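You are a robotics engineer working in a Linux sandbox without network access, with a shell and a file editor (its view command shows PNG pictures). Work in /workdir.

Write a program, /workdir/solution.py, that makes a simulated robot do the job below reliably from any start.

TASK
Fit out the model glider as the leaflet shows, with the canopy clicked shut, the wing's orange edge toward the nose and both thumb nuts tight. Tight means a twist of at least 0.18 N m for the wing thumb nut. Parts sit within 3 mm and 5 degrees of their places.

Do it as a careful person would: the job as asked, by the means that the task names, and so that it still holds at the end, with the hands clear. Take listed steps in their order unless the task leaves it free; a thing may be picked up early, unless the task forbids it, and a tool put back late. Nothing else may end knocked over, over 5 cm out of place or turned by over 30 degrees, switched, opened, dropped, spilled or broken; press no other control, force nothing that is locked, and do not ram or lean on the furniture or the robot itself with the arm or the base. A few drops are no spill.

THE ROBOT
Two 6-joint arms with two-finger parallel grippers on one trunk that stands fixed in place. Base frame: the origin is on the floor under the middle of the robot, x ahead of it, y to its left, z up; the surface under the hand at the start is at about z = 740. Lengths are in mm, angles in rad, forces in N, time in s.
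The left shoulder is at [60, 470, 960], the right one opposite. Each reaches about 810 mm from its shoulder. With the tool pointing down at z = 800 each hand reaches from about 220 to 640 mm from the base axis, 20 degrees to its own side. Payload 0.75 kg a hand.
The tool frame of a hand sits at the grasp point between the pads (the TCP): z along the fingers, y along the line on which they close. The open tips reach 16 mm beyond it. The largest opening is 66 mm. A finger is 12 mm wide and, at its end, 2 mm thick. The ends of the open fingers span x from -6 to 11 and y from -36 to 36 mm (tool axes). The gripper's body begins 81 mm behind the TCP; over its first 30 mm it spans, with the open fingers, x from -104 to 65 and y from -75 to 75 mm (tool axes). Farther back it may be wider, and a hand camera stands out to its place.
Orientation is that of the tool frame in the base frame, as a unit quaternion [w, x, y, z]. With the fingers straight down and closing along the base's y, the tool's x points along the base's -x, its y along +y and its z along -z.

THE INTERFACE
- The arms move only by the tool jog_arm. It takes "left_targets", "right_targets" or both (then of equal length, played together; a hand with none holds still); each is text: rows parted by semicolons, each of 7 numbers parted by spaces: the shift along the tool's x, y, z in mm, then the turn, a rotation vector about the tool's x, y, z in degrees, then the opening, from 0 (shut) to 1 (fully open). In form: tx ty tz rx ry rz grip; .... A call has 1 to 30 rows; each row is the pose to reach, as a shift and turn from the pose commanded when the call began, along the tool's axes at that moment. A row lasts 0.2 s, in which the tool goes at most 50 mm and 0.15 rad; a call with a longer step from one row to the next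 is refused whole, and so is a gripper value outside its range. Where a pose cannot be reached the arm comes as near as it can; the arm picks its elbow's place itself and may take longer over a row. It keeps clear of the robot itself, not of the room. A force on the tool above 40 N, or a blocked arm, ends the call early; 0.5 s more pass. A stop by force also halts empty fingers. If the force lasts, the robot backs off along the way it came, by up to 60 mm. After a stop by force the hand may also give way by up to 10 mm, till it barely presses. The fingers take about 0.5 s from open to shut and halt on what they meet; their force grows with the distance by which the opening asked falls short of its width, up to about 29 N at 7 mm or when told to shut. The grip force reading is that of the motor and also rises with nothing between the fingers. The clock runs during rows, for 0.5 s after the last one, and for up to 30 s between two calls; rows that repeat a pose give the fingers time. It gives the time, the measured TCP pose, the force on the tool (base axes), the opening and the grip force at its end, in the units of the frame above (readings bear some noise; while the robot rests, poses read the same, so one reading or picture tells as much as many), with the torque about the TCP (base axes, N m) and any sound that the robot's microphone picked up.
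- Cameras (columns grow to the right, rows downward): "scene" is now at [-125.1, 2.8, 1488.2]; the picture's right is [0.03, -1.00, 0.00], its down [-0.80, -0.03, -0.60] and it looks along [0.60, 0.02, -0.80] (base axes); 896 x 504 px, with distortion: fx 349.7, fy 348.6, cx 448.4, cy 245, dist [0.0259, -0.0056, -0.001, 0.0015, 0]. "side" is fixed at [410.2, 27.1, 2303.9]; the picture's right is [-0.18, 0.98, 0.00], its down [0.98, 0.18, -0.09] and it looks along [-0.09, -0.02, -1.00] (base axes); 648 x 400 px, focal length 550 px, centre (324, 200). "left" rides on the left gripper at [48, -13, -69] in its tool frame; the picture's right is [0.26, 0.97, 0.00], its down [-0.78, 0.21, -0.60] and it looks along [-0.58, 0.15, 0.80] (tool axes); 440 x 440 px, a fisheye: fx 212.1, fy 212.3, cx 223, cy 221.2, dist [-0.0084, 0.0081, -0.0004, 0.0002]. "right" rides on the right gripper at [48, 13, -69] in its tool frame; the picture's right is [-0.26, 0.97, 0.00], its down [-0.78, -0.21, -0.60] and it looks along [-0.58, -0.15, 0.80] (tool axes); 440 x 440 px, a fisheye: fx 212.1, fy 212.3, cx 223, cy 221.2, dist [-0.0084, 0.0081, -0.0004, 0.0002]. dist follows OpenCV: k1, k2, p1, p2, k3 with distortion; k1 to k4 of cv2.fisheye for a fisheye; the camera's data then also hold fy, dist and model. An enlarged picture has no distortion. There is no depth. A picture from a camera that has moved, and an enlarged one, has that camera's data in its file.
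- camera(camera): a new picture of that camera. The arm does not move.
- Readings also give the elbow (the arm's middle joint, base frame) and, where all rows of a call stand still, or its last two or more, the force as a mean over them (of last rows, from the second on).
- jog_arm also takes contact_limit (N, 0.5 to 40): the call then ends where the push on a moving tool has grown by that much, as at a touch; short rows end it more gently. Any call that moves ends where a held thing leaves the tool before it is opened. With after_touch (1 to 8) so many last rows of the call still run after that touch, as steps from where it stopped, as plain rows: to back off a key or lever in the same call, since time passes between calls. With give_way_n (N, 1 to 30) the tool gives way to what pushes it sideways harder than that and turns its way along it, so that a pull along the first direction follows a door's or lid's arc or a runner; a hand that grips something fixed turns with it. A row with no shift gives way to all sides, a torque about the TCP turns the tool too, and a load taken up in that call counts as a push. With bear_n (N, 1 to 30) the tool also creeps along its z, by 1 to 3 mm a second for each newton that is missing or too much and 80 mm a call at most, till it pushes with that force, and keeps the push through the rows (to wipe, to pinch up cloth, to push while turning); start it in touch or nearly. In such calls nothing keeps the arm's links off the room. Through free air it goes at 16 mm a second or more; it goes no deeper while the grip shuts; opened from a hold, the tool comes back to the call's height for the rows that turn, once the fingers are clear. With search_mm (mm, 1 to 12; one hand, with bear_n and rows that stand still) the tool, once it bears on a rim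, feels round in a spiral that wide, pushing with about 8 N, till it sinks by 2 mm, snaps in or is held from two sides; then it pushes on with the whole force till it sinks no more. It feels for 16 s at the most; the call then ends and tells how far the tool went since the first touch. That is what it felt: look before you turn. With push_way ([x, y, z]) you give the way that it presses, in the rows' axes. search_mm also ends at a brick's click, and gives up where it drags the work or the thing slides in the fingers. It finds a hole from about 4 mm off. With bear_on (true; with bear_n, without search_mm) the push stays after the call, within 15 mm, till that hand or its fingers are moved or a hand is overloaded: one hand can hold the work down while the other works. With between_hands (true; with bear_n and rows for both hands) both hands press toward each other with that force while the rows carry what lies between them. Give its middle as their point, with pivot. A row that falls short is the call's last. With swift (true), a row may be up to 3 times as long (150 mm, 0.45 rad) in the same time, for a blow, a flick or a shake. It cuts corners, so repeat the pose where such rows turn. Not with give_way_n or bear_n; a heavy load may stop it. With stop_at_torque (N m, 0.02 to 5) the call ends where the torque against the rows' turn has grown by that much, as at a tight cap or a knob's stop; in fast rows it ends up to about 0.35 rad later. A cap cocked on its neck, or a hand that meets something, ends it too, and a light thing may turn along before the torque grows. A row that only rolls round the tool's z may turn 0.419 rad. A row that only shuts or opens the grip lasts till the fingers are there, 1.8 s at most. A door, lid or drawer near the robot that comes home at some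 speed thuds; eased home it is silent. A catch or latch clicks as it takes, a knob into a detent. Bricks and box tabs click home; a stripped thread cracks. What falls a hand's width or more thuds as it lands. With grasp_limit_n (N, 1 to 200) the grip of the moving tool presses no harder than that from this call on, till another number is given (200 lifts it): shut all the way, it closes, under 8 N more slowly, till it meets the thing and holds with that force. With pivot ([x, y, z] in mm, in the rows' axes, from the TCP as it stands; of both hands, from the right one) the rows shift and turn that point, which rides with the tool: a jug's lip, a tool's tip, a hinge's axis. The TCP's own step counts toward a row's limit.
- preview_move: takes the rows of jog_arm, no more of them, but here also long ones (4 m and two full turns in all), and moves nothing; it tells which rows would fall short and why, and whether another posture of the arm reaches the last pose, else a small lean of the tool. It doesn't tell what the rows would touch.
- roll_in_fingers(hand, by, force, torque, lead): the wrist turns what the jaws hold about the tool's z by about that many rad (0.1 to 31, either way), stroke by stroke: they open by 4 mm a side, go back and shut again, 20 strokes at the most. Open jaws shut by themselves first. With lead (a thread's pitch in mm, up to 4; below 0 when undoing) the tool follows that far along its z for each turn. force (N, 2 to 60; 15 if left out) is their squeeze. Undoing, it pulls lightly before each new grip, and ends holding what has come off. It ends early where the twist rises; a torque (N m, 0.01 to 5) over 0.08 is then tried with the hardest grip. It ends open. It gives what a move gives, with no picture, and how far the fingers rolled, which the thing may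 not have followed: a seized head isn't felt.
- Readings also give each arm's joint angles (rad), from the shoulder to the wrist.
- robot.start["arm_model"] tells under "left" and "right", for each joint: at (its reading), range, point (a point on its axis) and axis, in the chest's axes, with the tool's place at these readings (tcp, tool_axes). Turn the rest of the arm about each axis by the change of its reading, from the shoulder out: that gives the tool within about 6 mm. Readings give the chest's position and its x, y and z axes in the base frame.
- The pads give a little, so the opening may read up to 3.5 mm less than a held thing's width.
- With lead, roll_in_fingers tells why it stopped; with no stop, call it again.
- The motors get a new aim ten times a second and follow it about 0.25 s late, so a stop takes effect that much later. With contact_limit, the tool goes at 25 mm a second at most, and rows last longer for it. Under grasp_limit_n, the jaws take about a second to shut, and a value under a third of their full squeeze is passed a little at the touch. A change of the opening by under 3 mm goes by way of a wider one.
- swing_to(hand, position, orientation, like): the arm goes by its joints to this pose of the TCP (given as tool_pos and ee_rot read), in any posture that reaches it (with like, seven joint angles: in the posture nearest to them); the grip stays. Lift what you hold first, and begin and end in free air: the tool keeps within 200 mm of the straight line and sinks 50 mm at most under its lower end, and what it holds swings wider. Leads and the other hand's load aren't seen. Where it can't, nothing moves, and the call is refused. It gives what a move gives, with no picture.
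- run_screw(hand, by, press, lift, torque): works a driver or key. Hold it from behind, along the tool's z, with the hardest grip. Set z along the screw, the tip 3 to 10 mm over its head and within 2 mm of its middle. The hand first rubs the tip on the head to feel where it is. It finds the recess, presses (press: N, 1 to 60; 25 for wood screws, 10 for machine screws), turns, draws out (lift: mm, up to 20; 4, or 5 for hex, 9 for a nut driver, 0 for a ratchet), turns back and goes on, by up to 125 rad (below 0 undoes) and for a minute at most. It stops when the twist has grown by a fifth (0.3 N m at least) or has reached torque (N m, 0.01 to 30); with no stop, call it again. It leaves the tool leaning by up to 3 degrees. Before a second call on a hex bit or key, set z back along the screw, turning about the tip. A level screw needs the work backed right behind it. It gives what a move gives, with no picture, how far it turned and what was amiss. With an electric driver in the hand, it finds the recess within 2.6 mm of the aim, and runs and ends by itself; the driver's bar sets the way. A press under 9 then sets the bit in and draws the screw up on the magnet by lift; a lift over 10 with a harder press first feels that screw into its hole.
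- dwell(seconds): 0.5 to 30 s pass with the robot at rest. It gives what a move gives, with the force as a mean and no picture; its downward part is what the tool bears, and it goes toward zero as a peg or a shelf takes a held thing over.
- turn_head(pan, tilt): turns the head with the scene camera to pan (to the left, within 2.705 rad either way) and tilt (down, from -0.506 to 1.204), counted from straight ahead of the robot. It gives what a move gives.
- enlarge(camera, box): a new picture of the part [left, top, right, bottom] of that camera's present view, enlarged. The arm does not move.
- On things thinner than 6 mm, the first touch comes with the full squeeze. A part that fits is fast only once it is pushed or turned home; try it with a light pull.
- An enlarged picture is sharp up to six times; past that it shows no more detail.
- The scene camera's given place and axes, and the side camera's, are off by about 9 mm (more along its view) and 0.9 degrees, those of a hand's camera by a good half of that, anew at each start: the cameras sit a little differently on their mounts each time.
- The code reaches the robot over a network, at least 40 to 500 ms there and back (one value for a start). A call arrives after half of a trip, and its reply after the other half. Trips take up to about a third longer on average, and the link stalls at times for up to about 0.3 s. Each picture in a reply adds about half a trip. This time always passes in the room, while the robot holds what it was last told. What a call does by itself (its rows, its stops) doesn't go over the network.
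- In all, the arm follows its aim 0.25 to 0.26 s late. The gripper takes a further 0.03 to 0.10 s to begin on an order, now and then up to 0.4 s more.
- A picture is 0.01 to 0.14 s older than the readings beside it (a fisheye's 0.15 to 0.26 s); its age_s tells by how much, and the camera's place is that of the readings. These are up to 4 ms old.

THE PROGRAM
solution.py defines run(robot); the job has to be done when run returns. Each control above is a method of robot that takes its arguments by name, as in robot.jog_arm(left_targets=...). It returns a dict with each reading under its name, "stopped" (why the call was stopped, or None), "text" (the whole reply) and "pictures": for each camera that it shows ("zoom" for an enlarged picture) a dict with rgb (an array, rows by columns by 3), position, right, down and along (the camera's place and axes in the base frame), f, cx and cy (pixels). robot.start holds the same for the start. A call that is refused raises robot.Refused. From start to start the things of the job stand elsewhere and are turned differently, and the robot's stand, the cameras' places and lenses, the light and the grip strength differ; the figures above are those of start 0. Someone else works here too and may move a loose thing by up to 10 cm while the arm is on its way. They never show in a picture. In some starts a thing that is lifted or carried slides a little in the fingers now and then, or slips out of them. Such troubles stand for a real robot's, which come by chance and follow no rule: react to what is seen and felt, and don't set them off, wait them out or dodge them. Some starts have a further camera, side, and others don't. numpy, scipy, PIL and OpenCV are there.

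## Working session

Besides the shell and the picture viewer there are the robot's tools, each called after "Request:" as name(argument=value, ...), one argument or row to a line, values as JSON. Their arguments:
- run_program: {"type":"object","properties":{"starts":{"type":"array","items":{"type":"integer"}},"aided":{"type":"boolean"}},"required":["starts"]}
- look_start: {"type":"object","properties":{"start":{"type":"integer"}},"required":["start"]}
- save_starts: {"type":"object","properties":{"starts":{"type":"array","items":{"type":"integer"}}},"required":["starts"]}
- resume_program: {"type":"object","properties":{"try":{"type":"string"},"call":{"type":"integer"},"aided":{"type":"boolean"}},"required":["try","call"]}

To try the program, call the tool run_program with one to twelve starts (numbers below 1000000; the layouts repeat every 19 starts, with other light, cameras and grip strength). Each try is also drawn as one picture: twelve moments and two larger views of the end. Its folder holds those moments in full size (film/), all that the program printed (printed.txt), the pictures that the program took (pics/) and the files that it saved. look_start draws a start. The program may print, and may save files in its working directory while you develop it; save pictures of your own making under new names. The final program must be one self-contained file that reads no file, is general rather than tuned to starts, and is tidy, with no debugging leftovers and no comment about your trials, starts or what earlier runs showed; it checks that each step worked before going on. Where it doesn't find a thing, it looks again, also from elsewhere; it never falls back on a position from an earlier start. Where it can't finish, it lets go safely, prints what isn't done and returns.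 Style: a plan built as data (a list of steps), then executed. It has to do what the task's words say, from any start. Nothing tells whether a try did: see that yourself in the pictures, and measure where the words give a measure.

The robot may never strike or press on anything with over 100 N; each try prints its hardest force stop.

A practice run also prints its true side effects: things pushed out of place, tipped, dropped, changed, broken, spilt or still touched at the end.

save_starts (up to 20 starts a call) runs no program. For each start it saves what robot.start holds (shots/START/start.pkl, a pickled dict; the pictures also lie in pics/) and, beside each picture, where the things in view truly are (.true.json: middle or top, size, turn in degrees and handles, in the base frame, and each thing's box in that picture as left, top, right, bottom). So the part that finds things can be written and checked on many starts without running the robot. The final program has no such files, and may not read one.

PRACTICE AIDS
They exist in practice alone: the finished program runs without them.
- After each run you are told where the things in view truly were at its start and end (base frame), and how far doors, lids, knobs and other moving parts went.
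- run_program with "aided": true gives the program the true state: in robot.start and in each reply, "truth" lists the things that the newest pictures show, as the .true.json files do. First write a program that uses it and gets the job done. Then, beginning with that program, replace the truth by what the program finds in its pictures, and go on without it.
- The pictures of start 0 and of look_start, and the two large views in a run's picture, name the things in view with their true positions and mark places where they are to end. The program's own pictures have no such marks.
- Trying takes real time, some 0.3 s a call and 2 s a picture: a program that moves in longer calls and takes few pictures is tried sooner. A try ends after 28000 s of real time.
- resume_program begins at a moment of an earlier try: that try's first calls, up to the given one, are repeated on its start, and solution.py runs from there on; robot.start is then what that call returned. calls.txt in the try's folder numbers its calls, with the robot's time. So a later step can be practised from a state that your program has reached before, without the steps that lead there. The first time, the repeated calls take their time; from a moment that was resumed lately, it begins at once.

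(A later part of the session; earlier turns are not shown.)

```bash
cd /workdir; cat src/i_finding.py
```

```text
# ---------------------------------------------------------------- finding the parts

SPOTS = np.array([(x, y, 0.0) for x in (-80, 90) for y in (-410, -260, -90, 90, 260, 410)])
LEVEL = spread((5, 5, 0.4), (0.3, 0.3, 8))
LOOSE = spread(4, 10)
SURE = 0.4
METALS = "gold", "steel"
FREE_TABLE = np.array([(-215, -528), (228, 620)])


def aim_camera(world, point, distance=160.0, hand=None, unlike=()):
    """Brings a hand's camera over a point, from elsewhere than the given places. Returns the hand."""
    poses = shift(point) @ ATTITUDES @ shift(-35, 0, -distance)
    relief, options = world.relief(), []
    for candidate in [hand] if hand else [h for h in world.hands.values() if not h.holding]:
        eyes = (poses @ candidate.calibration.mount)[:, :3, 3]
        cost = working_cost(candidate, poses, FULL_GAP, relief) + 0.3 * np.abs(candidate.calibration.joints(poses) - candidate.joints).max(1)
        for place in unlike:
            cost += 3 * np.clip(1 - np.linalg.norm(eyes - place, axis=1) / (0.7 * distance + 40), 0, None)
        options.append((cost.min() + np.linalg.norm(point - apply(world.base, SHOULDER[candidate.side])) / 150, candidate, poses[cost.argmin()]))
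    cost, hand, target = min(options, key=lambda o: o[0])
    if not np.isfinite(cost):
        raise Trouble("no hand can get a view of that place")
    make_way_for(world, hand)
    travel(world, hand, target, opening=FULL_GAP, rest=1)
    return hand


class Standouts:
    """A map of how a view differs from the level surfaces that should be in it."""
    CELL = 3.0

    def __init__(self, world, view):
        foot = view.at_height(view.centre, 0.0)[0] * 0.4 + view.T[:3, 3] * 0.6
        grid = np.mgrid[-330:331:self.CELL, -330:331:self.CELL].transpose(1, 2, 0) + foot[:2]
        points = np.c_[grid.reshape(-1, 2), np.full(grid.size // 2, 6.0)]
        self.eye, self.size = view.T[:3, 3], grid.shape[:2]
        self.rays = unit(points - self.eye)
        signal = view.read(view.signal, view.project(points).reshape(grid.shape))
        expected = [Body(part.shape, part.holder) for part in world.parts if part.holder is not None]
        hits = cast(self.eye, self.rays, world.scenery(view) + expected)
        self.points = self.eye + self.rays * hits.depth[:, None]
        beside_fingers = cv2.dilate(np.float32(self.points[:, 2] > 110).reshape(self.size), np.ones((7, 7))).ravel() > 0
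        level = view.faces(points, 6) & (hits.normal[:, 2] > 0.5) & ~beside_fingers & (apply(inverse(world.base), self.points)[:, 0] > 176)
        self.bare, self.floor = np.zeros(self.size, np.float32), np.zeros_like(signal)
        for material, trust in (("table", 1), ("wood", 1), ("mat", 1), ("grey", 0.7), ("white", 0.4)):
            surface = cv2.erode(np.float32(level & (hits.colour == COLOURS[material]).all(1)).reshape(self.size), np.ones((3, 3)))
            weight = surface
            for _ in range(4):
                mean = cv2.GaussianBlur(signal * weight[..., None], (0, 0), 12) / (cv2.GaussianBlur(weight, (0, 0), 12)[..., None] + 1e-6)
                weight = surface / (1 + ((signal - mean) ** 2).sum(2) / 15 ** 2) ** 2
            self.bare += trust * surface
            self.floor += mean * surface[..., None]
        self.change = signal - self.floor
        self.free = level & ((self.points[:, :2] > FREE_TABLE[0]) & (self.points[:, :2] < FREE_TABLE[1])).all(1)

    def explain(self, part):
        covered = cast(self.eye, self.rays, [part]).body.reshape(self.size) == 0
        self.bare *= 1 - cv2.dilate(np.float32(covered), np.ones((7, 7)))

    def merit(self, kind):
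        """How much each point of the surfaces stands out in the way that a kind of part would."""
        weights = np.array([0.5, 1, 1], np.float32)
        change = self.change * weights
        if kind.paint in METALS:
            # Metal may have any brightness. Unlike a shadow it has sharp edges.
            near = np.float32(self.bare > 0)[..., None]
            smooth = cv2.GaussianBlur(change * near, (0, 0), 1.5) / (cv2.GaussianBlur(near, (0, 0), 1.5)[..., None] + 1e-6)
            merit = 3 * np.linalg.norm(change - smooth, axis=2)
        else:
            along = (change * unit((CHANNELS @ COLOURS[kind.paint] - self.floor) * weights)).sum(2)
            merit = np.clip(3 * along - 2 * np.linalg.norm(change, axis=2), 0, None)
        merit = np.float32(np.minimum(merit, 70) * self.bare)
        # What runs on for longer than the part is something else.
        length = int((2 * kind.radius + 45) / self.CELL)
        merit -= np.maximum(*[cv2.morphologyEx(merit, cv2.MORPH_OPEN, np.ones(line)) for line in ((1, length), (length, 1))])
        return cv2.GaussianBlur(merit, (0, 0), 0.6 * kind.girth / self.CELL).ravel() * self.free

    def places(self, kind, count, least):
        merit, places = self.merit(kind), []
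        while len(places) < count and merit.max() > least:
            places.append(self.points[merit.argmax()])
            merit[np.linalg.norm(self.points - places[-1], axis=1) < 1.5 * kind.girth + 8] = 0
        return places


def has_paint(world, part, view):
    """Whether the picture has the part's colour where the part is believed to be."""
    eye, bodies = view.T[:3, 3], world.scenery(view, part)
    points = apply(part.T, part.kind.centre + np.concatenate([s * (part.kind.skin - part.kind.centre) for s in (0.3, 0.55, 0.8)]))
    points = points[view.faces(points)]
    hits = cast(eye, unit(points - eye), bodies)
    materials = np.array([solid.material for solid in part.shape.solids])
    own = (hits.body == len(bodies) - 1) & (materials[hits.solid % len(materials)] == part.kind.paint)
    if own.sum() < 3:
        return False
    light, *tint = view.read(view.signal, view.project(points[own])).mean(0)
    if part.kind.paint in ("black", "white", "steel"):
        return np.hypot(*tint) < 0.3 * light + 18 and dict(black=light < 130, white=light > 110, steel=light > 35)[part.kind.paint]
    return np.hypot(*tint) > 14 and angle_between(np.array(tint), (CHANNELS @ COLOURS[part.kind.paint])[1:]) < 40 * DEG


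def floors(world, points, below, *but):
    """The height of whatever lies under each point and is lower than a limit."""
    tops = np.array([solid.top(body.T, *points.T[:2]) for body in world.standing(*but) for solid in body.shape.solids])
    return np.where(tops < below, tops, -1e3).max(0, initial=-BOARD_THICKNESS)


def hovering(world, part):
    """How far the part is believed to be above what it should rest on."""
    points, middle = apply(part.T, part.shape.corners), part.middle()
    return (points[:, 2] - floors(world, 0.8 * points + 0.2 * middle, middle[2] + 6, part)).min()


def refine(world, part, view, reach):
    """Fits a loose part to a picture, lying flat if that does about as well as leaning. Returns how likely the fit is."""
    def likelihood(information, reaches):
        return world.fit_part(part, view, information, reaches) - 0.03 * np.clip(abs(hovering(world, part)) - 1.5, 0, 6)

    scale = view.scale(part.middle())[0]
    results = [(likelihood(LOOSE, (max(reach * scale, 12), max(1.2 * scale, 6), 3)) - 0.08, part.T)]
    middle = part.middle()
    ups = np.array([S[:3, :3] @ up for S in part.kind.symmetries for up, _ in part.kind.rests]) @ part.T[:3, :3].T
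    if ups[:, 2].max() > np.cos(20 * DEG):
        part.T = shift(middle) @ pose(swing_onto(ups[ups[:, 2].argmax()], Z)) @ shift(-middle) @ part.T
        sight = middle - view.T[:3, 3]
        part.T = shift(-hovering(world, part) * sight / min(sight[2], -30)) @ part.T
        results.append((likelihood(LEVEL, (max(2 * scale, 10), 6, 3)), part.T))
    likely, part.T = max(results, key=lambda r: r[0])
    middle = part.middle()[None]
    taken = any(body.shape.depth_inside(apply(inverse(body.T), middle), 4) > 0 for body in world.standing(part, world.board))
    return likely * has_paint(world, part, view) * (not taken)


def sort_out(world, part, view):
    """Refines a part's pose, also trying the turns that are easily mixed up. Returns how likely the best is."""
    believed, results = part.T, []
    for number, mix_up in enumerate([np.eye(4)] + part.kind.mix_ups):
        part.T = believed @ mix_up
        likely = refine(world, part, view, 5)
        results.append((likely - 0.02 * bool(number) - part.kind.oddness(part.T), likely, part.T))
    _, likely, part.T = max(results, key=lambda r: r[0])
    return likely


def guess_poses(world, part, view, place, stances, count):
    """Unlike poses in which the part's outline best matches a place in a view, with one of some directions up."""
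    kind, pixel, guesses, chosen = part.kind, view.project(place), [], []
    gradients = Gradients(view, kind.grain * view.scale(place)[0])
    around = floors(world, lathe([(0, 1), (0, 14)], place, sides=6), place[2] + 15, part)
    for floor in np.unique(around.round())[-2:]:
        for up in stances:
            for yaw in kind.yaws(up, (15 if kind.radius < 40 else 7.5) * DEG):
                height = apply(kind.resting(up, yaw, 0, 0, floor), kind.centre)[2]
                part.T = kind.resting(up, yaw, *view.at_height(pixel, height)[0, :2], floor)
                score, offset = gradients.slide(Edges(view, part, [world.table, world.board, *view.masks, part], 60))
                guesses.append((score, kind.resting(up, yaw, *view.at_height(pixel + offset, height)[0, :2], floor)))
    for _, guess in sorted(guesses, key=lambda g: -g[0]):
        if len(chosen) < count and all(kind.differ(guess, T) for T in chosen):
            chosen.append(guess)
    return chosen


def recognise(world, part, view, place):
    """Tries a part in all the ways it can lie or lean at a place in a view. Returns how likely the best is."""
    results = []
    for stances in ([up for up, _ in part.kind.rests], part.kind.leans):
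        for part.T in guess_poses(world, part, view, place, stances, 4):
            results.append((refine(world, part, view, 3 * part.kind.grain), part.T))
        likely, part.T = max(results, key=lambda r: r[0])
        if not 0.12 < likely < 0.68:
            break
    return sort_out(world, part, view) if likely > SURE - 0.15 else likely


def check_holders(world, view):
    """Looks for parts in those of the kit's holders that a view shows."""
    for part in world.parts:
        if part.holder is not None and view.faces(apply(part.holder, part.kind.centre), 30)[0]:
            part.T, part.holder = part.holder, None
            if world.fit_part(part, view, LEVEL, (10, 5, 3)) * has_paint(world, part, view) < SURE:
                part.lose(part.middle())


def search_view(world, hand, view, wanted, keen=False):
    """Looks for lost parts in the hand's present view; if keen, at faint hints too."""
    check_holders(world, view)
    wanted = [part for part in wanted if part.T is None and part.holder is None]
    standouts, closeups, tried = Standouts(world, view) if wanted else None, [], set()

    def closeup(place, kind):
        for close in closeups:
            if close.faces(lathe([(10, kind.radius + 8)], place, sides=8)).all():
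                return close
        closeups.append(world.zoom(hand, view, place, kind.radius + 30))
        return closeups[-1]

    for part in sorted(wanted, key=lambda p: (p.kind.paint in METALS, -p.kind.radius)):
        for place in standouts.places(part.kind, 3, 10 if keen else 17 if part.kind.paint in METALS else 22):
            if (part.name, *place) not in tried:
                tried.add((part.name, *place))
                if recognise(world, part, view if part.name == "wing" else closeup(place, part.kind), place) > SURE:
                    standouts.explain(part)
                    break
                part.T = None


def find_kit(world):
    """Finds the board, then each camera's place on its hand and each hand's place over the board."""
    robot = world.robot
    picture = robot.start["pictures"]["scene"]
    glances = [(0, 0.95), (0.25, 1.1), (-0.25, 0.8), (0, 1.2)]
    while not world.find_board(picture):
        if not glances:
            raise Trouble("the kit's board isn't in sight")
        pan, tilt = glances.pop(0)
        robot.turn_head(pan=pan, tilt=tilt)
        picture = robot.camera(camera="scene")["pictures"]["scene"]
    for hand, side in zip(world.hands.values(), (1, -1)):
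        shots = []
        for spot in ((0, side * 130, 0), (-40, side * 330, 0)):
            aim_camera(world, np.array(spot, float), 190, hand)
            shots.append((world.snap(hand), hand.joints))
        if not world.find_fingers(hand, [view for view, _ in shots]):
            raise Trouble(f"the {hand.side} hand's camera doesn't show its fingers")
        for view, joints in shots:
            hand.calibration.moved(np.abs(joints - hand.joints))
            hand.joints = joints
            check_holders(world, world.look(hand, view))
    left, right = (hand.calibration.base() for hand in world.hands.values())
    world.base = nudge(left, twist_between(left, right) / 2)


def find_glider(world):
    """Looks at the glider from above, and searches its surroundings if it has been moved."""
    view = world.look(aim_camera(world, apply(world.fuselage.T, (0, 0, 50))))
    if world.seen is not None and world.seen > 0.38:
        return
    glider, results = world.glider(), []
    before = [body.T for body in glider]
    for x, y in itertools.product(range(-105, 106, 35), repeat=2):
        for body, T in zip(glider, before):
            body.T = shift(x, y, 0) @ T
        fit([(view, glider[:1], world.scenery(view))], [unknown(glider, spread((20, 20, 0.03), (0.03, 0.03, 10)))], (35, 15, 6, 3), 6)
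        results.append((world.glider_support(view) or 0, [body.T for body in glider]))
    support, poses = max(results, key=lambda r: r[0])
    for body, T in zip(glider, poses if support > 0.35 else before):
        body.T = T
    world.disturb(3, 2)
    if support <= 0.35:
        raise Trouble("can't find the glider")


def look_round(world, wanted, keen):
    """Looks over the table till the wanted parts are found, at each spot from elsewhere than the last times."""
    unvisited, here = list(range(len(SPOTS))), None
    while unvisited:
        lost = [part for part in wanted if part.T is None]
        if not lost:
            return
        here = lost[0].last_seen if here is None else here
        unvisited.sort(key=lambda k: min(np.linalg.norm(SPOTS[k] - p.last_seen) for p in lost) + 0.5 * np.linalg.norm(SPOTS[k] - here))
        number = unvisited.pop(0)
        here = SPOTS[number]
        hand = aim_camera(world, here, unlike=world.viewpoints[number][-2:])
        view = world.look(hand)
        world.viewpoints[number].append(view.T[:3, 3])
        search_view(world, hand, view, [part for part in world.parts if part.T is None], keen)


def survey(world):
    """A first look at where everything lies. Parts that it misses are searched for when they are due."""
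    look_round(world, world.parts, keen=False)


def find_parts(world, wanted):
    """Makes sure that the wanted parts' places are known, going round a second time from elsewhere."""
    for keen in (False, True):
        look_round(world, wanted, keen)
    if any(part.T is None for part in wanted):
        raise Trouble("can't find the " + " or the ".join(part.name for part in wanted if part.T is None))


def confirm(world, hand, part):
    """Measures a loose part from close by, and looks around for it if it isn't there any more."""
    view, middle = world.look(hand), part.middle()
    close = view if part.name == "wing" else world.zoom(hand, view, middle, part.kind.radius + 18)
    likely = world.fit_part(part, close, LEVEL, (20, 8, 3)) if part.in_holder() else sort_out(world, part, close)
    if likely < SURE + 0.1:
        likely, part.T = max((likely, part.T), (recognise(world, part, close, middle), part.T), key=lambda r: r[0])
    if likely < SURE:
        part.lose(middle)
        search_view(world, hand, view, [part])
    return likely >= SURE
```

```bash
cd /workdir; cat src/j_skills.py
```

```text
# ---------------------------------------------------------------- picking up and setting down

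def check_hold(hand):
    """Notes it if the part has left the fingers."""
    if hand.holding and hand.gap < max(2.0, 0.5 * hand.held_gap):
        part, hand.holding = hand.holding, None
        part.lose(hand.pose()[:3, 3])
        raise Trouble(f"the {part.name} slipped out of the fingers")


def way_up(T):
    """The steepest direction in which fingers at a pose can leave a thing without brushing it."""
    return unit(Z - T[2, 1] * T[:3, 1])


def pick_up(world, part, route):
    """Takes a part into the hand. Tells whether it did; if not, the part is to be planned for anew."""
    hand, planned, width = route.hand, part.T, route.grasp.width
    make_way_for(world, hand)
    travel(world, hand, shift(HOVER * way_up(route.pick)) @ route.pick, opening=FULL_GAP, rest=1)
    if not confirm(world, hand, part) or part.kind.differ(part.T, planned, 12, 7):
        return False
    part.T = part.kind.nearest(part.T, planned)
    target = part.T @ inverse(planned) @ route.pick
    opening, up = widest_opening(world.relief(part), target, width), way_up(target)
    above = min(np.ptp(apply(part.T, part.shape.corners)[:, 2]) + 4, 28)
    if hand.go(shift(above * up) @ target, step=12, opening=opening, rest=1):
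        raise Trouble(f"something is in the way above the {part.name}")
    hand.settle(shift(above * up) @ target, up, 1.8, 2)
    if hand.go(shift(1.5 * up) @ target, step=7, rest=1):
        raise Trouble(f"something is in the way beside the {part.name}")
    world.look(hand)
    hand.settle(target, unit(target[:3, 1]), 1.0, 3)
    hand.grip(0)
    if not width - 5 < hand.gap < width + 3:
        hand.grip(opening)
        hand.go(shift(HOVER * up) @ hand.pose(), step=12)
        return False
    T, on_peg = hand.pose(), part.name == "nose" and apply(part.T, part.shape.corners)[:, 2].min() > 12
    hand.holding, hand.held_gap, part.seat = part, hand.gap, None
    # The fingers push the part to the middle between them.
    hand.hold = inverse(T) @ part.T
    hand.hold[1, 3] -= (inverse(T) @ target)[1, 3]
    if on_peg:
        hand.go(shift(30 * part.T[:3, 2]) @ T, step=5, free=False)
    hand.go(raised(hand.pose(), 30), step=10)
    check_hold(hand)
    return True


def let_go(world, hand):
    """Opens the fingers and draws them away."""
    opening = widest_opening(world.relief(), hand.pose(), hand.gap + 2)
    part, hand.holding = hand.holding, None
    part.T = hand.pose() @ hand.hold
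    hand.grip(opening)
    hand.go(shift(45 * way_up(hand.pose())) @ hand.pose(), step=10)
    hand.grip(FULL_GAP)


def set_down(world, hand, wish=None):
    """Puts the held part down on the board, as wished if that can be done."""
    part, relief = hand.holding, world.relief()
    world.look(hand)
    goal = None if wish is None else plan_place(hand, wish[None], 0, relief)
    if goal is None:
        goal = plan_place(hand, *staging_poses(part.kind, relief), relief)
    if goal is None:
        goal = plan_place(hand, poses_as_held(hand, relief), 0, relief)
    if goal is None:
        raise Trouble(f"there is no way to put the {part.name} down")
    travel(world, hand, raised(goal, 25) @ inverse(hand.hold), rest=1)
    check_hold(hand)
    world.look(hand)
    hand.go(raised(goal, 4) @ inverse(hand.hold), step=7, rest=1)
    hand.settle(raised(goal, 2) @ inverse(hand.hold), X, 1.2, 2)
    hand.creep(raised(goal, -1) @ inverse(hand.hold), X, free=False)
    hand.relax()
    let_go(world, hand)
    part.T = goal


def fetch(world, seat):
    """Gets a part into a hand in such a way that it can go to its seat. Returns the hand."""
    for _ in range(12):
        goals = world.seat_pose(seat, seat.rest)[None]
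        hand, staging = next((h for h in world.hands.values() if h.holding), None), None
        if not hand:
            loose = [part for part in world.parts if part.name == seat.name and not part.seat]
            find_parts(world, loose)
            routes = [(route, part) for part in loose for route in [plan_route(world, part, goals)] if route]
            if not routes:
                raise Trouble(f"no hand can bring the {seat.name} to its place")
            route, part = min(routes, key=lambda r: r[0].cost)
            if not pick_up(world, part, route):
                continue
            hand, staging = route.hand, route.staging
        if staging is None and hand.holding.name == seat.name and plan_place(hand, goals, 0, world.relief()) is not None:
            return hand
        set_down(world, hand, staging)
    raise Trouble(f"can't get hold of the {seat.name}")


# ---------------------------------------------------------------- pressing with the fingertips

def press_on(world, points, hands, force, busy=None):
    """Presses shut fingertips on the best of some points of the glider. Returns the hand.

    Busy is the other hand with the poses that it needs.
    """
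    relief, poses = world.relief(), np.vstack([shift(point) @ ATTITUDES for point in points])
    costs = np.array([working_cost(hand, raised(poses, 9), 0, relief) + 0.1 * np.abs(hand.calibration.joints(poses) - hand.joints).max(1)
                      for hand in hands])
    if busy:
        some = np.isfinite(costs[0])
        costs[0, some] += np.maximum(*[crowding(hands[0], raised(poses[some], height), *busy) for height in (0, 45)]) if some.any() else 0
    if not np.isfinite(costs.min()):
        raise Trouble("no hand can reach the place to press on")
    number, attitude = np.unravel_index(costs.argmin(), costs.shape)
    hand, target = hands[number], inverse(world.fuselage.T) @ poses[attitude]
    if not busy:
        make_way_for(world, hand)
    travel(world, hand, raised(world.fuselage.T @ target, 25), relief, opening=0, rest=1)
    world.look(hand)
    hand.go(raised(world.fuselage.T @ target, 4), step=7, rest=1)
    hand.settle(raised(world.fuselage.T @ target, 3), within=2.0, tries=2)
    hand.creep(raised(world.fuselage.T @ target, -3), free=False)
    for _ in range(7):
        if hand.resistance(-Z) > force or hand.push(-Z, 4):
            break
    world.disturb()
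    return hand


def lift_off(hand):
    hand.relax()
    hand.go(raised(hand.pose(), 40), step=10)
    hand.grip(FULL_GAP)


# ---------------------------------------------------------------- fitting

class Mating:
    """A held part on its way into a seat. Its progress is told by how far out of the seat it is."""

    def __init__(self, world, hand, seat):
        self.world, self.hand, self.seat, self.part = world, hand, seat, hand.holding
        goal = world.seat_pose(seat, seat.rest)
        self.alike = inverse(goal) @ plan_place(hand, goal[None], 0, world.relief())

    def way(self):
        return self.world.seat_pose(self.seat)[:3, 2]

    def target(self, out):
        return self.world.seat_pose(self.seat, out) @ self.alike @ inverse(self.hand.hold)

    def offset(self):
        """Where the part is, in the axes of its seat."""
        return (inverse(self.world.seat_pose(self.seat)) @ self.hand.held_pose() @ inverse(self.alike))[:3, 3]

    def out(self):
        return self.offset()[2]

    def inside(self):
        return -5 < self.out() < self.seat.depth - 2.5 and np.linalg.norm(self.offset()[:2]) < 2.5

    def look(self):
        check_hold(self.hand)
        self.world.look(self.hand)

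    def check_prospects(self):
        """Makes sure that the glider is in sight and that the part, as it is held now, can go in."""
        if self.world.seen is not None and self.world.seen < 0.22:
            raise Trouble("the glider isn't where it was")
        target = self.target(max(self.seat.rest, self.seat.depth - 5))
        if (joint_room(self.hand.calibration.joints(target)) < -0.06 or self.hand.hold_support < 0.25
                or self.world.relief().clearance(target[None], self.hand.gap)[0] < -1.5):
            raise Trouble(f"the {self.part.name} has slid in the fingers")

    def approach(self):
        travel(self.world, self.hand, raised(self.target(self.seat.depth + 9), 12), rest=1)
        self.look()
        self.check_prospects()

    def line_up(self):
        """Brings the part up to the mouth of its seat, by sight."""
        hand = self.hand
        for _ in range(4):
            hand.go(self.target(self.seat.depth + 6), step=7, rest=1)
            hand.settle(self.target(self.seat.depth + 4), self.way(), 1.5, 1)
            self.look()
            self.check_prospects()
            if np.linalg.norm(hand.miss(self.target(self.seat.depth + 4), self.way())[0]) < 4.5:
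                break
        hand.settle(self.target(self.seat.depth + 2), self.way(), 0.9, 4)

    def try_mouth(self):
        self.hand.creep(self.target(self.seat.depth - 5), self.way(), free=False)
        if self.out() > self.seat.depth - 3 and np.linalg.norm(self.offset()[:2]) < 2:
            self.hand.push(-self.way(), 4)
        self.world.disturb(0.7, 0.4)

    def feel_for_mouth(self):
        self.hand.seek(-self.way())
        self.world.disturb()

    def back_off(self):
        self.hand.go(shift(max(self.seat.depth + 8 - self.out(), 2) * self.way()) @ self.hand.pose(), step=5, rest=1)

    def enter(self):
        """Brings the part through the mouth of its seat: by sight, and by feel if that fails."""
        for _ in range(5):
            self.line_up()
            self.try_mouth()
            self.look()
            if not self.inside():
                self.feel_for_mouth()
                self.look()
            if self.inside():
                return
            self.back_off()
        raise Trouble(f"the {self.part.name} won't go into its place")

    def push_home(self):
        """Pushes the part on till it is seen to be home, or till it goes no further."""
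        hand, seat, way = self.hand, self.seat, self.way()
        for _ in range(3):
            start = self.out()
            for _ in range(4):
                if self.out() < seat.rest + 1 or hand.resistance(-way) > 18:
                    break
                hand.push(-way, min(self.out() - seat.rest, 10))
            if seat.overrun:
                hand.push(-way, seat.overrun)
            self.world.disturb()
            self.look()
            if self.out() < seat.rest + 1.3 or self.out() > start - 0.7:
                break
        hand.relax()

    def release(self):
        let_go(self.world, self.hand)
        self.part.T, self.part.seat = self.world.seat_pose(self.seat) @ self.alike, self.seat
        self.world.disturb()


def insert(world, hand, seat):
    """Puts the held part into its seat, with the other hand holding the glider down if the seat asks for that."""
    mating, helper = Mating(world, hand, seat), None
    mating.approach()
    try:
        if seat.props:
            needed = np.array([mating.target(0), hand.pose(), raised(mating.target(0), 50)])
            helper = press_on(world, apply(world.fuselage.T, seat.props), [world.other(hand)], 17, (hand, needed))
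        mating.enter()
        mating.push_home()
        mating.release()
    except Trouble:
        if hand.holding:
            mating.back_off()
        raise
    finally:
        if helper:
            lift_off(helper)


def measure_seating(world, hand, part):
    """Looks at a fitted part. Returns how well it is seen, and how far it is out of its seat, beside it and turned."""
    view = world.look(hand)
    home, seat = part.T, part.seat
    close = world.zoom(hand, view, part.middle(), min(part.kind.radius + 18, 90))
    axes, results = world.seat_pose(seat), []
    for out in np.linspace(0, seat.depth, 4):
        part.T = shift(out * axes[:3, 2]) @ home
        support = world.fit_part(part, close, spread((0.5, 0.5, 3), (1.5, 1.5, 1), axes), (16, 6, 3))
        results.append((support, part.T))
    support, measured = max(results, key=lambda r: r[0])
    off, turned = twist_between(home @ shift(part.kind.centre), measured @ shift(part.kind.centre)).reshape(2, 3) @ axes[:3, :3]
    part.T = home
    return Seating(support, off[2], np.linalg.norm(off[:2]), np.linalg.norm(turned[:2] if part.kind.round else turned) / DEG, measured)


Seating = namedtuple("Seating", "support out beside turned T")


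def canopy_is_shut(world):
    return [sound for sound in world.sounds if sound in ("snap", "pop")][-1:] == ["snap"]


def secure(world, hand, part):
    """Checks that a fitted part is home, from a second side if in doubt, and presses it home if it isn't."""
    seat, presses, viewpoints = part.seat, 0, []
    while True:
        seen, slack = measure_seating(world, hand, part), 2.4 if presses or viewpoints else 1.5
        in_line = seen.support > 0.3 and seen.beside < 2.5 and seen.turned < 8
        home = seen.out < seat.rest + slack if part.name == "nut" else seen.out < slack and seen.turned < 4.5
        if in_line and home and (part.name != "canopy" or canopy_is_shut(world)):
            return
        if in_line and seat.spot and presses < 2:
            spot = apply(world.seat_pose(seat, max(seen.out, 0)), seat.spot)
            hand = press_on(world, [spot], list(world.hands.values()), 20 if part.name == "canopy" else 8)
            lift_off(hand)
            presses += 1
        elif not viewpoints:
            viewpoints.append(hand.calibration.camera(hand.joints)[:3, 3])
            hand = aim_camera(world, part.middle(), 70, unlike=viewpoints)
        else:
            break
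    part.T, part.seat = seen.T, None
    if seen.support <= 0.3:
        part.lose(part.middle())
    raise Trouble(f"the {part.name} isn't in its place")


def occupant(world, seat):
    """The part in a seat, if there is one. A part that was lost close by may have dropped into it."""
    for part in world.parts:
        if part.seat is seat:
            return part
    home = world.seat_pose(seat)
    for part in world.parts:
        if part.name == seat.name and part.T is None and np.linalg.norm(part.last_seen[:2] - home[:2, 3]) < 60:
            hand = aim_camera(world, apply(home, part.kind.centre), 70)
            part.T, part.seat = world.seat_pose(seat), seat
            if measure_seating(world, hand, part).support > SURE:
                return part
            part.lose(part.last_seen)
    return None


def fit_to_seat(world, seat):
    part = occupant(world, seat)
    if part:
        hand = aim_camera(world, part.middle(), 70)
    else:
        hand = fetch(world, seat)
        part = hand.holding
        insert(world, hand, seat)
    secure(world, hand, part)


# ---------------------------------------------------------------- bringing a wingtip within reach

SWING = 18 * DEG
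# Open fingers astride the near wing, and the point that the stand turns about when they push the wing round.
ASTRIDE = np.array([shift(-125, -1, DECK - 2) @ turn(Z, yaw) @ turn(Y, np.pi + lean) for yaw in (0, np.pi) for lean in np.arange(-30, 31, 7.5) * DEG])
PIVOT = shift(26, 20, 0)


def swung(world, angle):
    """The fuselage's pose once it is turned on its stand."""
    return world.fuselage.T @ PIVOT @ turn(Z, angle) @ inverse(PIVOT)


def swing_glider(world, angle):
    relief, hands = world.relief(), list(world.hands.values())
    costs = np.array([working_cost(hand, world.fuselage.T @ ASTRIDE, FULL_GAP, relief) + strain(hand, swung(world, angle) @ ASTRIDE) for hand in hands])
    if not np.isfinite(costs.min()):
        raise Trouble("no hand can turn the glider")
    number, attitude = np.unravel_index(costs.argmin(), costs.shape)
    hand, astride = hands[number], ASTRIDE[attitude]
    make_way_for(world, hand)
    travel(world, hand, raised(world.fuselage.T @ astride, 30), relief, opening=FULL_GAP, rest=1)
    world.look(hand)
    hand.go(world.fuselage.T @ astride, step=7)
    # The hand goes further than the wing by the room between the fingers and by what the arm gives.
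    hand.go(*[swung(world, share * (angle + np.sign(angle) * 4.5 * DEG)) @ astride for share in (0.33, 0.67, 1)], step=4, free=False, rest=1)
    motion = swung(world, angle) @ inverse(world.fuselage.T)
    for body in world.glider():
        body.T = motion @ body.T
    world.disturb(6, 4)
    world.look(hand)
    hand.go(world.fuselage.T @ astride, raised(world.fuselage.T @ astride, 50), step=7)
    find_glider(world)


def bring_within_reach(world, seat):
    """Turns the glider a little toward one hand if a seat is too far from both."""
    def route_cost(angle):
        routes = [plan_route(world, part, (swung(world, angle) @ seat.T)[None]) for part in loose]
        return min((route.cost for route in routes if route), default=np.inf)

    relief, heading = world.relief(), rotvec(world.fuselage.T)[2]
    if min(grasp_costs(hand, KINDS[seat.name], world.seat_pose(seat)[None], relief, 6)[0].min() for hand in world.hands.values()) < 3:
        return
    loose = [part for part in world.parts if part.name == seat.name and not part.seat]
    find_parts(world, loose)
    angle = min((SWING - heading, -SWING - heading), key=route_cost)
    if abs(angle) > 6 * DEG:
        swing_glider(world, angle)
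```

```bash
cd /workdir; cat src/k_nuts.py src/l_plan.py; cat dev/wrap.py dev/mix.py dev/full.py; wc -l dev/*
```

```text
# ---------------------------------------------------------------- tightening the nuts

STROKE_ANGLES = np.arange(0, 720, 7.5) * DEG
LONGEST_STROKE = 270 * DEG
NUT_WIDTH = 25.5
NUT_OPENING = 44.0
NUT_PITCH = 1.0
NUT_TURNS = 8
# The twist that is asked for, and the most that the joints' friction adds to its reading, in N m.
TIGHT = 0.18
FRICTION = 0.18


def plan_strokes(world, nut):
    """The hand, and its poses in the seat's frame, for the longest stroke that turns a nut clockwise."""
    relief, axes, options = world.relief(nut), world.seat_pose(nut.seat), []
    for hand, lean in itertools.product(world.hands.values(), np.arange(-42, 43, 6) * DEG):
        # The nut lies on the wrist's roll axis, which runs beside the middle of the fingertips.
        grips = np.array([shift(0, 0, 10) @ turn(Z, -a) @ turn(Y, np.pi + lean) @ shift(TIP[0, 3], 0, 0) for a in STROKE_ANGLES])
        good = np.isfinite(working_cost(hand, axes @ grips, (NUT_WIDTH, NUT_OPENING), relief))
        good[1:] &= np.abs(np.diff(hand.calibration.joints(axes @ grips), axis=0)).max(1) < 0.5
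        for run in np.split(np.arange(len(good)), np.flatnonzero(~good)):
            run = run[good[run]]
            spare = max(len(run) - 1 - round(LONGEST_STROKE / STROKE_ANGLES[1]), 0)
            run = run[spare // 2:len(run) - (spare + 1) // 2]
            if len(run) > 4:
                options.append((np.log(len(run)) - 2.5 * abs(lean) - 0.02 * strain(hand, axes @ grips[run]).mean(), hand, grips[run]))
    if not options:
        raise Trouble("no hand can turn the nut")
    return max(options, key=lambda o: o[0])[1:]


def pull_tight(hand, axes):
    """Turns a nut that resists on in small steps. Tells whether it is tight, allowing for the friction in the readings."""
    before = 0.0
    for _ in range(12):
        twist = hand.twist(axes[:3, 2])
        if twist > TIGHT + FRICTION + 0.06 or min(twist, before) > TIGHT + FRICTION:
            return True
        before = twist
        if hand.wring(axes[:3, 3], axes[:3, 2], 0.025):
            break
    return False


def turn_nut(world, hand, seat, grips, out):
    """One stroke: grips the nut, turns it till it resists or the stroke ends, and opens.

    Returns how many of the stroke's poses were passed, and whether the nut is tight.
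    """
    axes = world.seat_pose(seat, out)
    hand.settle(axes @ grips[0], unit((axes @ grips[0])[:3, 1]), 1.0, 3)
    hand.grip(0)
    if not NUT_WIDTH - 5 < hand.gap < NUT_WIDTH + 3:
        raise Trouble("the fingers missed the nut")
    path = hand.calibration.joints(axes @ grips)
    path += hand.joints - path[0]
    stopped = hand.follow(path[1:], step=7 if out > 1.2 else 3, free=False, stop_at_torque=0.15)
    resists = stopped or hand.twist(Z) > FRICTION + 0.08
    tight = bool(resists) and hand.gap > NUT_WIDTH - 8 and pull_tight(hand, axes @ shift(0, 0, 10))
    passed = np.abs(path - hand.joints).max(1).argmin() + 1
    hand.grip(NUT_OPENING)
    world.disturb()
    return passed, tight


def tighten(world, seat):
    """Screws a nut down stroke by stroke, watching it sink, and pulls it tight."""
    if not occupant(world, seat):
        fit_to_seat(world, seat)
    nut, out, unseen = occupant(world, seat), None, 0
    hand, grips = plan_strokes(world, nut)
    make_way_for(world, hand)
    travel(world, hand, world.seat_pose(seat, 22) @ grips[0], opening=NUT_OPENING, rest=1)
    for _ in range(int(NUT_TURNS * 2 * np.pi / STROKE_ANGLES[len(grips) - 1]) + 4):
        seen = measure_seating(world, hand, nut)
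        unseen = 0 if seen.support > 0.3 else unseen + 1
        if unseen > 1:
            nut.lose(nut.middle())
            raise Trouble("the nut isn't on its stud")
        out = np.clip(seen.out, 0, seat.rest + 1) if out is None else np.clip(seen.out, max(out - 1, 0), out + 0.5)
        hand.go(world.seat_pose(seat, out + 1) @ grips[0], step=7, rest=1)
        passed, tight = turn_nut(world, hand, seat, grips, out)
        out = max(out - NUT_PITCH * STROKE_ANGLES[passed - 1] / (2 * np.pi), 0)
        if tight:
            break
        hand.follow(hand.calibration.joints(world.seat_pose(seat, out + 2) @ grips[:passed][::-1]), step=7, rest=1)
    hand.go(raised(hand.pose(), 30), step=10)
    hand.grip(FULL_GAP)
    if not tight:
        raise Trouble("the nut doesn't get tight")
    if min(out, measure_seating(world, hand, nut).out) > 1.5:
        raise Trouble("the nut jams above the wing")
# ---------------------------------------------------------------- the plan

SADDLE = ((0, -5, DECK),)
CANOPY_TOP = ((0, 65, DECK + 32), (0, 95, DECK + 32))
WING_MIDDLE = ((0, -5, DECK + 9),)

BLOCK_SEATS = [Seat(name, shift(0, y, DECK), 8, spot=(0, 0, 24)) for name, y in (("ballast", 132.5), ("battery", 96.5), ("logger", 58.5))]
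CANOPY_SEAT = Seat("canopy", shift(0, 94.5, DECK), 8, overrun=9, spot=(0, 0, 32))
NOSE_SEAT = Seat("nose", shift(0, 172, AXIS) @ turn(X, -90 * DEG), 24, overrun=7, props=SADDLE)
TAILPLANE_SEAT = Seat("tailplane", shift(0, -153, DECK), 20, rest=3, overrun=0, spot=(0, 0, 8), props=CANOPY_TOP)
FIN_SEAT = Seat("fin", shift(0, -153, DECK + 8), 12, overrun=3, props=CANOPY_TOP)
WING_SEAT = Seat("wing", shift(0, -5, DECK), 24, rest=10, overrun=0, spot=(0, 0, 9))
NUT_SEATS = [Seat("nut", shift(x, -5, DECK + 9), 15, rest=5, overrun=1) for x in (30, -30)]
SENSOR_SEATS = [Seat("sensor", shift(x, 3, DECK + 1), 8, props=CANOPY_TOP + WING_MIDDLE) for x in (152, -152)]


def recover(world):
    """Frees the hands after a step went wrong and makes sure of the glider's place."""
    for hand in world.hands.values():
        hand.relax()
        if hand.holding and hand.gap < max(2.0, 0.5 * hand.held_gap):
            hand.holding.lose(hand.pose()[:3, 3])
            hand.holding = None
        if not hand.holding:
            hand.grip(max(hand.opening, min(hand.gap + 12, FULL_GAP)))
        if hand.pose()[2, 3] < 130:
            hand.go(raised(hand.pose(), 35), step=10)
    for hand in world.hands.values():
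        if hand.holding:
            make_way_for(world, hand)
            set_down(world, hand)
    world.disturb(5, 3)
    find_glider(world)


def clear_the_way(world, seats):
    """Moves the loose parts that would be hard to get at once some seats are filled."""
    def pick_cost(part, relief):
        return min(grasp_costs(hand, part.kind, part.T[None], relief, 10)[0].min() for hand in world.hands.values())

    to_come = [Body(KINDS[seat.name].shape, world.seat_pose(seat)) for seat in seats]
    for part in [p for p in world.parts if p.name in ("nut", "sensor")]:
        for _ in range(4):
            find_parts(world, [part])
            later = Relief(world.standing(part) + to_come, world.base)
            if pick_cost(part, later) <= pick_cost(part, world.relief(part)) + 1.5:
                break
            spots, costs = staging_poses(part.kind, later)
            route = plan_route(world, part, spots)
            if route and pick_up(world, part, route):
                set_down(world, route.hand, plan_place(route.hand, spots, costs, later))


def check_canopy(world):
    """Shuts the canopy again if it has been heard to spring open."""
    if not canopy_is_shut(world):
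        fit_to_seat(world, CANOPY_SEAT)


def withdraw(world):
    for hand in world.hands.values():
        park(world, hand)


Step = namedtuple("Step", "title skill arguments", defaults=((),))

PLAN = [
    Step("find the kit", find_kit),
    Step("see where the parts lie", survey),
    *[Step(f"put the {seat.name} in its pocket", fit_to_seat, (seat,)) for seat in BLOCK_SEATS],
    Step("click the canopy shut", fit_to_seat, (CANOPY_SEAT,)),
    Step("push the nose onto its peg", fit_to_seat, (NOSE_SEAT,)),
    Step("see that the canopy is still shut", check_canopy),
    Step("clear the way for tail and wing", clear_the_way, ([TAILPLANE_SEAT, FIN_SEAT, WING_SEAT],)),
    Step("put the tailplane on its pins", fit_to_seat, (TAILPLANE_SEAT,)),
    Step("push the fin on", fit_to_seat, (FIN_SEAT,)),
    Step("put the wing on its studs", fit_to_seat, (WING_SEAT,)),
    Step("put the far thumb nut on", fit_to_seat, (NUT_SEATS[0],)),
    Step("tighten the far thumb nut", tighten, (NUT_SEATS[0],)),
    Step("put the near thumb nut on", fit_to_seat, (NUT_SEATS[1],)),
    Step("tighten the near thumb nut", tighten, (NUT_SEATS[1],)),
    Step("bring the far wingtip within reach", bring_within_reach, (SENSOR_SEATS[0],)),
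    Step("put the far wingtip sensor in", fit_to_seat, (SENSOR_SEATS[0],)),
    Step("put the near wingtip sensor in", fit_to_seat, (SENSOR_SEATS[1],)),
    Step("see that the canopy is shut at the end", check_canopy),
    Step("take the hands clear", withdraw),
]
ATTEMPTS = 4


def attempt(world, skill, *arguments):
    """Runs a skill. Returns what went wrong, if anything did."""
    try:
        skill(world, *arguments)
    except Exception as trouble:
        return str(trouble) or type(trouble).__name__
    return None


def carry_out(world, step):
    """Tries a step till it works, tidying up after each failure. Returns the last trouble if it never does."""
    for _ in range(ATTEMPTS):
        trouble = attempt(world, step.skill, *step.arguments)
        if not trouble:
            break
        print(f"Couldn't {step.title}: {trouble}.")
        if world.base is not None:
            attempt(world, recover)
    return trouble


def run(robot):
    world = World(robot)
    for number, step in enumerate(PLAN):
        if carry_out(world, step):
            attempt(world, withdraw)
            print("Not done: " + "; ".join(left.title for left in PLAN[number:-1]) + ".")
            return
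    print("The glider is fitted out.")

import functools
def safe(f):
    def g(*a,**k):
        try: return f(*a,**k)
        except Exception as e: log('DEVERR',repr(e)[:100])
    return g
@safe
def ck(o,name):
    os.makedirs('ck',exist_ok=True); dump(o,'ck/%s%04d.pkl'%(name,ROB.n if ROB else 0))
def jpg(name,im): os.makedirs('ck',exist_ok=True); cv2.imwrite('ck/%04d_%s.jpg'%(ROB.n,name),im,[cv2.IMWRITE_JPEG_QUALITY,88])
def r1(v): return '['+' '.join('%.1f'%x for x in np.ravel(v)).replace('-0.0','0').replace('.0','')+']'
def r2(v): return '['+' '.join('%.2f'%x for x in np.ravel(v)).replace('0.','.')+']'
LASTZOOM=[None]
_zoom=World.zoom
def zoom(world,*a,**k): LASTZOOM[0]=_zoom(world,*a,**k); return LASTZOOM[0]
World.zoom=zoom
_look=World.look
def look(world,hand,view=None,**k):
    view=view or world.snap(hand); ck((world,hand.side,view),'look'); LASTZOOM[0]=view
    T0=hand.pose(); H0=hand.hold
    view=_look(world,hand,view,**k)
    @safe
    def rest():
        log('see',hand.side[0],'d',r1(tw(T0,hand.pose())),'fus',r1(tw(shift(10,0,0),world.fuselage.T)[[0,1,5]]),'sup',world.seen and float(world.seen),
            *(['hold',r1(tw(hand.pose()@H0,hand.held_pose())),hand.hold_support] if hand.holding else []))
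        ck((world,hand.side,view,LASTZOOM[0] if hand.holding else None),'seen')
    rest()
    return view
World.look=look
def fx(hand): return r1(hand.force)
def wrap_log(owner,name,fmt,pre=None):
    f=getattr(owner,name) if isinstance(owner,type) else globals()[name]
    def g(*a,**k):
        if pre: safe(pre)(*a,**k)
        t=time.process_time(); r=f(*a,**k); dt=time.process_time()-t; m=safe(fmt)(r,*a,**k)
        if m is not None: log(name,*m,*(['%.0fs'%dt] if dt>4 else []))
        return r
    setattr(owner,name,g) if isinstance(owner,type) else globals().__setitem__(name,g)
def lie(p): return None if p.T is None else r1(p.middle())+' up'+r2(p.T[2,:3])
def shot(world,part,view,tag):
    if part.T is not None and view is not None: jpg(tag+'_'+part.name,draw(view,[part],world.scenery(view,part),2))
wrap_log(None,'recognise',lambda r,w,p,v,pl:(shot(w,p,v,'rec'),(p.name,r1(pl),float(r),lie(p)))[1],lambda w,p,v,pl:ck((w,p,v,pl),'rec_'+p.name))
wrap_log(None,'confirm',lambda r,w,h,p:(shot(w,p,LASTZOOM[0],'con'),ck((w,p,LASTZOOM[0]),'con'),(p.name,r,lie(p),p.T is not None and w.support(p,LASTZOOM[0])))[2])
wrap_log(None,'plan_route',lambda r,w,p,g:(p.name,None) if r is None else (p.name,float(r.cost),r.hand.side,'z',r2(r.pick[:3,2]),'w',r.grasp.width,'stage',None if r.staging is None else r1(r.staging[:3,3])+r2(r.staging[2,:3])))
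wrap_log(None,'pick_up',lambda r,w,p,ro:(p.name,r,'gap',ro.hand.gap,fx(ro.hand)))
wrap_log(None,'set_down',lambda r,w,h,*a:(h.side,))
wrap_log(None,'press_on',lambda r,*a:(r.side,r1(r.pose()[:3,3]),'z',r2(r.pose()[:3,2]),fx(r)))
wrap_log(None,'plan_strokes',lambda r,*a:(r[0].side,len(r[1]),'lean',round(angle_between(r[1][0][:3,2],-Z)/DEG)))
wrap_log(None,'turn_nut',lambda r,w,h,s,g,o:('out',float(o),r))
wrap_log(None,'swing_glider',lambda r,w,a:(a/DEG,))
def _ms(r,w,h,p):
    home=p.T; p.T=r.T; safe(shot)(w,p,LASTZOOM[0],'seat'); p.T=home; ck((w,p,LASTZOOM[0]),'seat')
    return (p.name,'sup %.2f out %.1f beside %.1f turned %.1f'%r[:4])
wrap_log(None,'measure_seating',_ms)
def ms(m): return (r1(m.offset()),'rot',r1(tw(m.target(m.out()),m.hand.pose())[3:]),'F',fx(m.hand))
for n in('look','line_up','try_mouth','feel_for_mouth','push_home','back_off'): wrap_log(Mating,n,lambda r,m,*a:ms(m))
wrap_log(Hand,'push',lambda r,h,way,d,**k:(h.side[0],float(d),r1(h.pose()[:3,3]),fx(h)))
wrap_log(Hand,'creep',lambda r,h,T,*a,**k:(h.side[0],r1(tw(T,h.pose())),fx(h)) if r else None)
wrap_log(Hand,'grip',lambda r,h,o,**k:(float(o),h.gap,r1(h.pose()[:3,3])))
wrap_log(Hand,'twist',lambda r,h,a:(r,'gap',h.gap,r1(h.pose()[:3,3]),'yaw %.3f'%np.arctan2(*h.pose()[1::-1,1]),fx(h)))
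@safe
def report(world):
    for t in true_parts(START):
        ps=[p for p in world.parts if p.name==t.name and p.T is not None]
        p=min(ps,key=lambda p:np.linalg.norm(p.middle()-t.middle())) if ps else None
        log('FOUND',t.name,'tilt',t.tilt,*(('MISSING',) if p is None else (r1(p.middle()-t.middle()),'tilt',round(angle_between(p.T[:3,2],Z)/DEG))))
def cheat(world):
    for t in true_parts(START):
        p=[p for p in world.parts if p.name==t.name and p.T is None][0]; p.T=t.T
        if t.tilt>45: p.T=p.kind.resting(-Z if t.tilt>150 else Y if p.name=='sensor' else X,0.4,*t.middle()[:2],0 if (np.abs(t.middle()[:2])<BOARD_HALF).all() else -12)
    for p in world.parts:
        if p.T is None: p.T=HOLDERS[p.name]
        p.holder=None
class TimeUp(BaseException): pass
LIMIT=[1e9]
_jog=Hand.jog
def jog(h,*a,**k):
    if ROB.t>LIMIT[0]: raise TimeUp()
    return _jog(h,*a,**k)
Hand.jog=jog
def attempt(world,skill,*a):
    try: skill(world,*a)
    except (Trouble,ROB.Refused) as e: log('TROUBLE',repr(e)); return str(e)
    except Exception as e: log('TROUBLE',traceback.format_exc()); return repr(e)[:80]
_carry_out=carry_out
def carry_out(world,step):
    log('=====',step.title); ck((world,step.title),'step')
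    r=_carry_out(world,step)
    if step.title.startswith('see where'): report(world)
    ROB.save(); return r
_run=run
# the plan holds the unwrapped skills
PLAN=[s._replace(skill=globals()[s.skill.__name__]) for s in PLAN]
def run(robot):
    global PLAN,ATTEMPTS
    robot=Rec(robot); t0=time.time(); PLAN,ATTEMPTS,LIMIT[0]=choose(PLAN)
    try: _run(robot)
    except TimeUp: log('TIME UP'); print('time up')
    finally: robot.save(); log('wall',time.time()-t0,robot.wall,time.process_time())
def only(plan,*words,find=False):
    keep=[s for s in plan[2:-1] if any(w in s.title for w in words)]
    return plan[:1]+(plan[1:2] if find else [Step('cheat',cheat)])+keep+plan[-1:]
def choose(plan): return (only(plan,'canopy','wing','nut') if START%19 in (14,5,9) else plan),3,2400
def choose(plan): return plan,3,2900
   53 dev/ba.py
   36 dev/base.py
    4 dev/build.py
   11 dev/draw.py
   34 dev/e1.py
   34 dev/e2.py
   28 dev/e3.py
   57 dev/e4.py
   88 dev/e5.py
   21 dev/e6.py
   73 dev/e7.py
   17 dev/e8.py
   60 dev/e9.py
   56 dev/fing.py
    1 dev/full.py
   39 dev/geo.py
   62 dev/harness.py
   47 dev/kin0.py
   14 dev/ld.py
    2 dev/lg.sh
    8 dev/lib.py
    4 dev/mix.py
   64 dev/mock.py
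   13 dev/mont.py
   56 dev/par0.py
    4 dev/part.py
    9 dev/plot.py
   24 dev/replay.py
   17 dev/t1.py
   15 dev/t2.py
   13 dev/vis0.py
  100 dev/wrap.py
   44 dev/wrap_old.py
 1108 total
```

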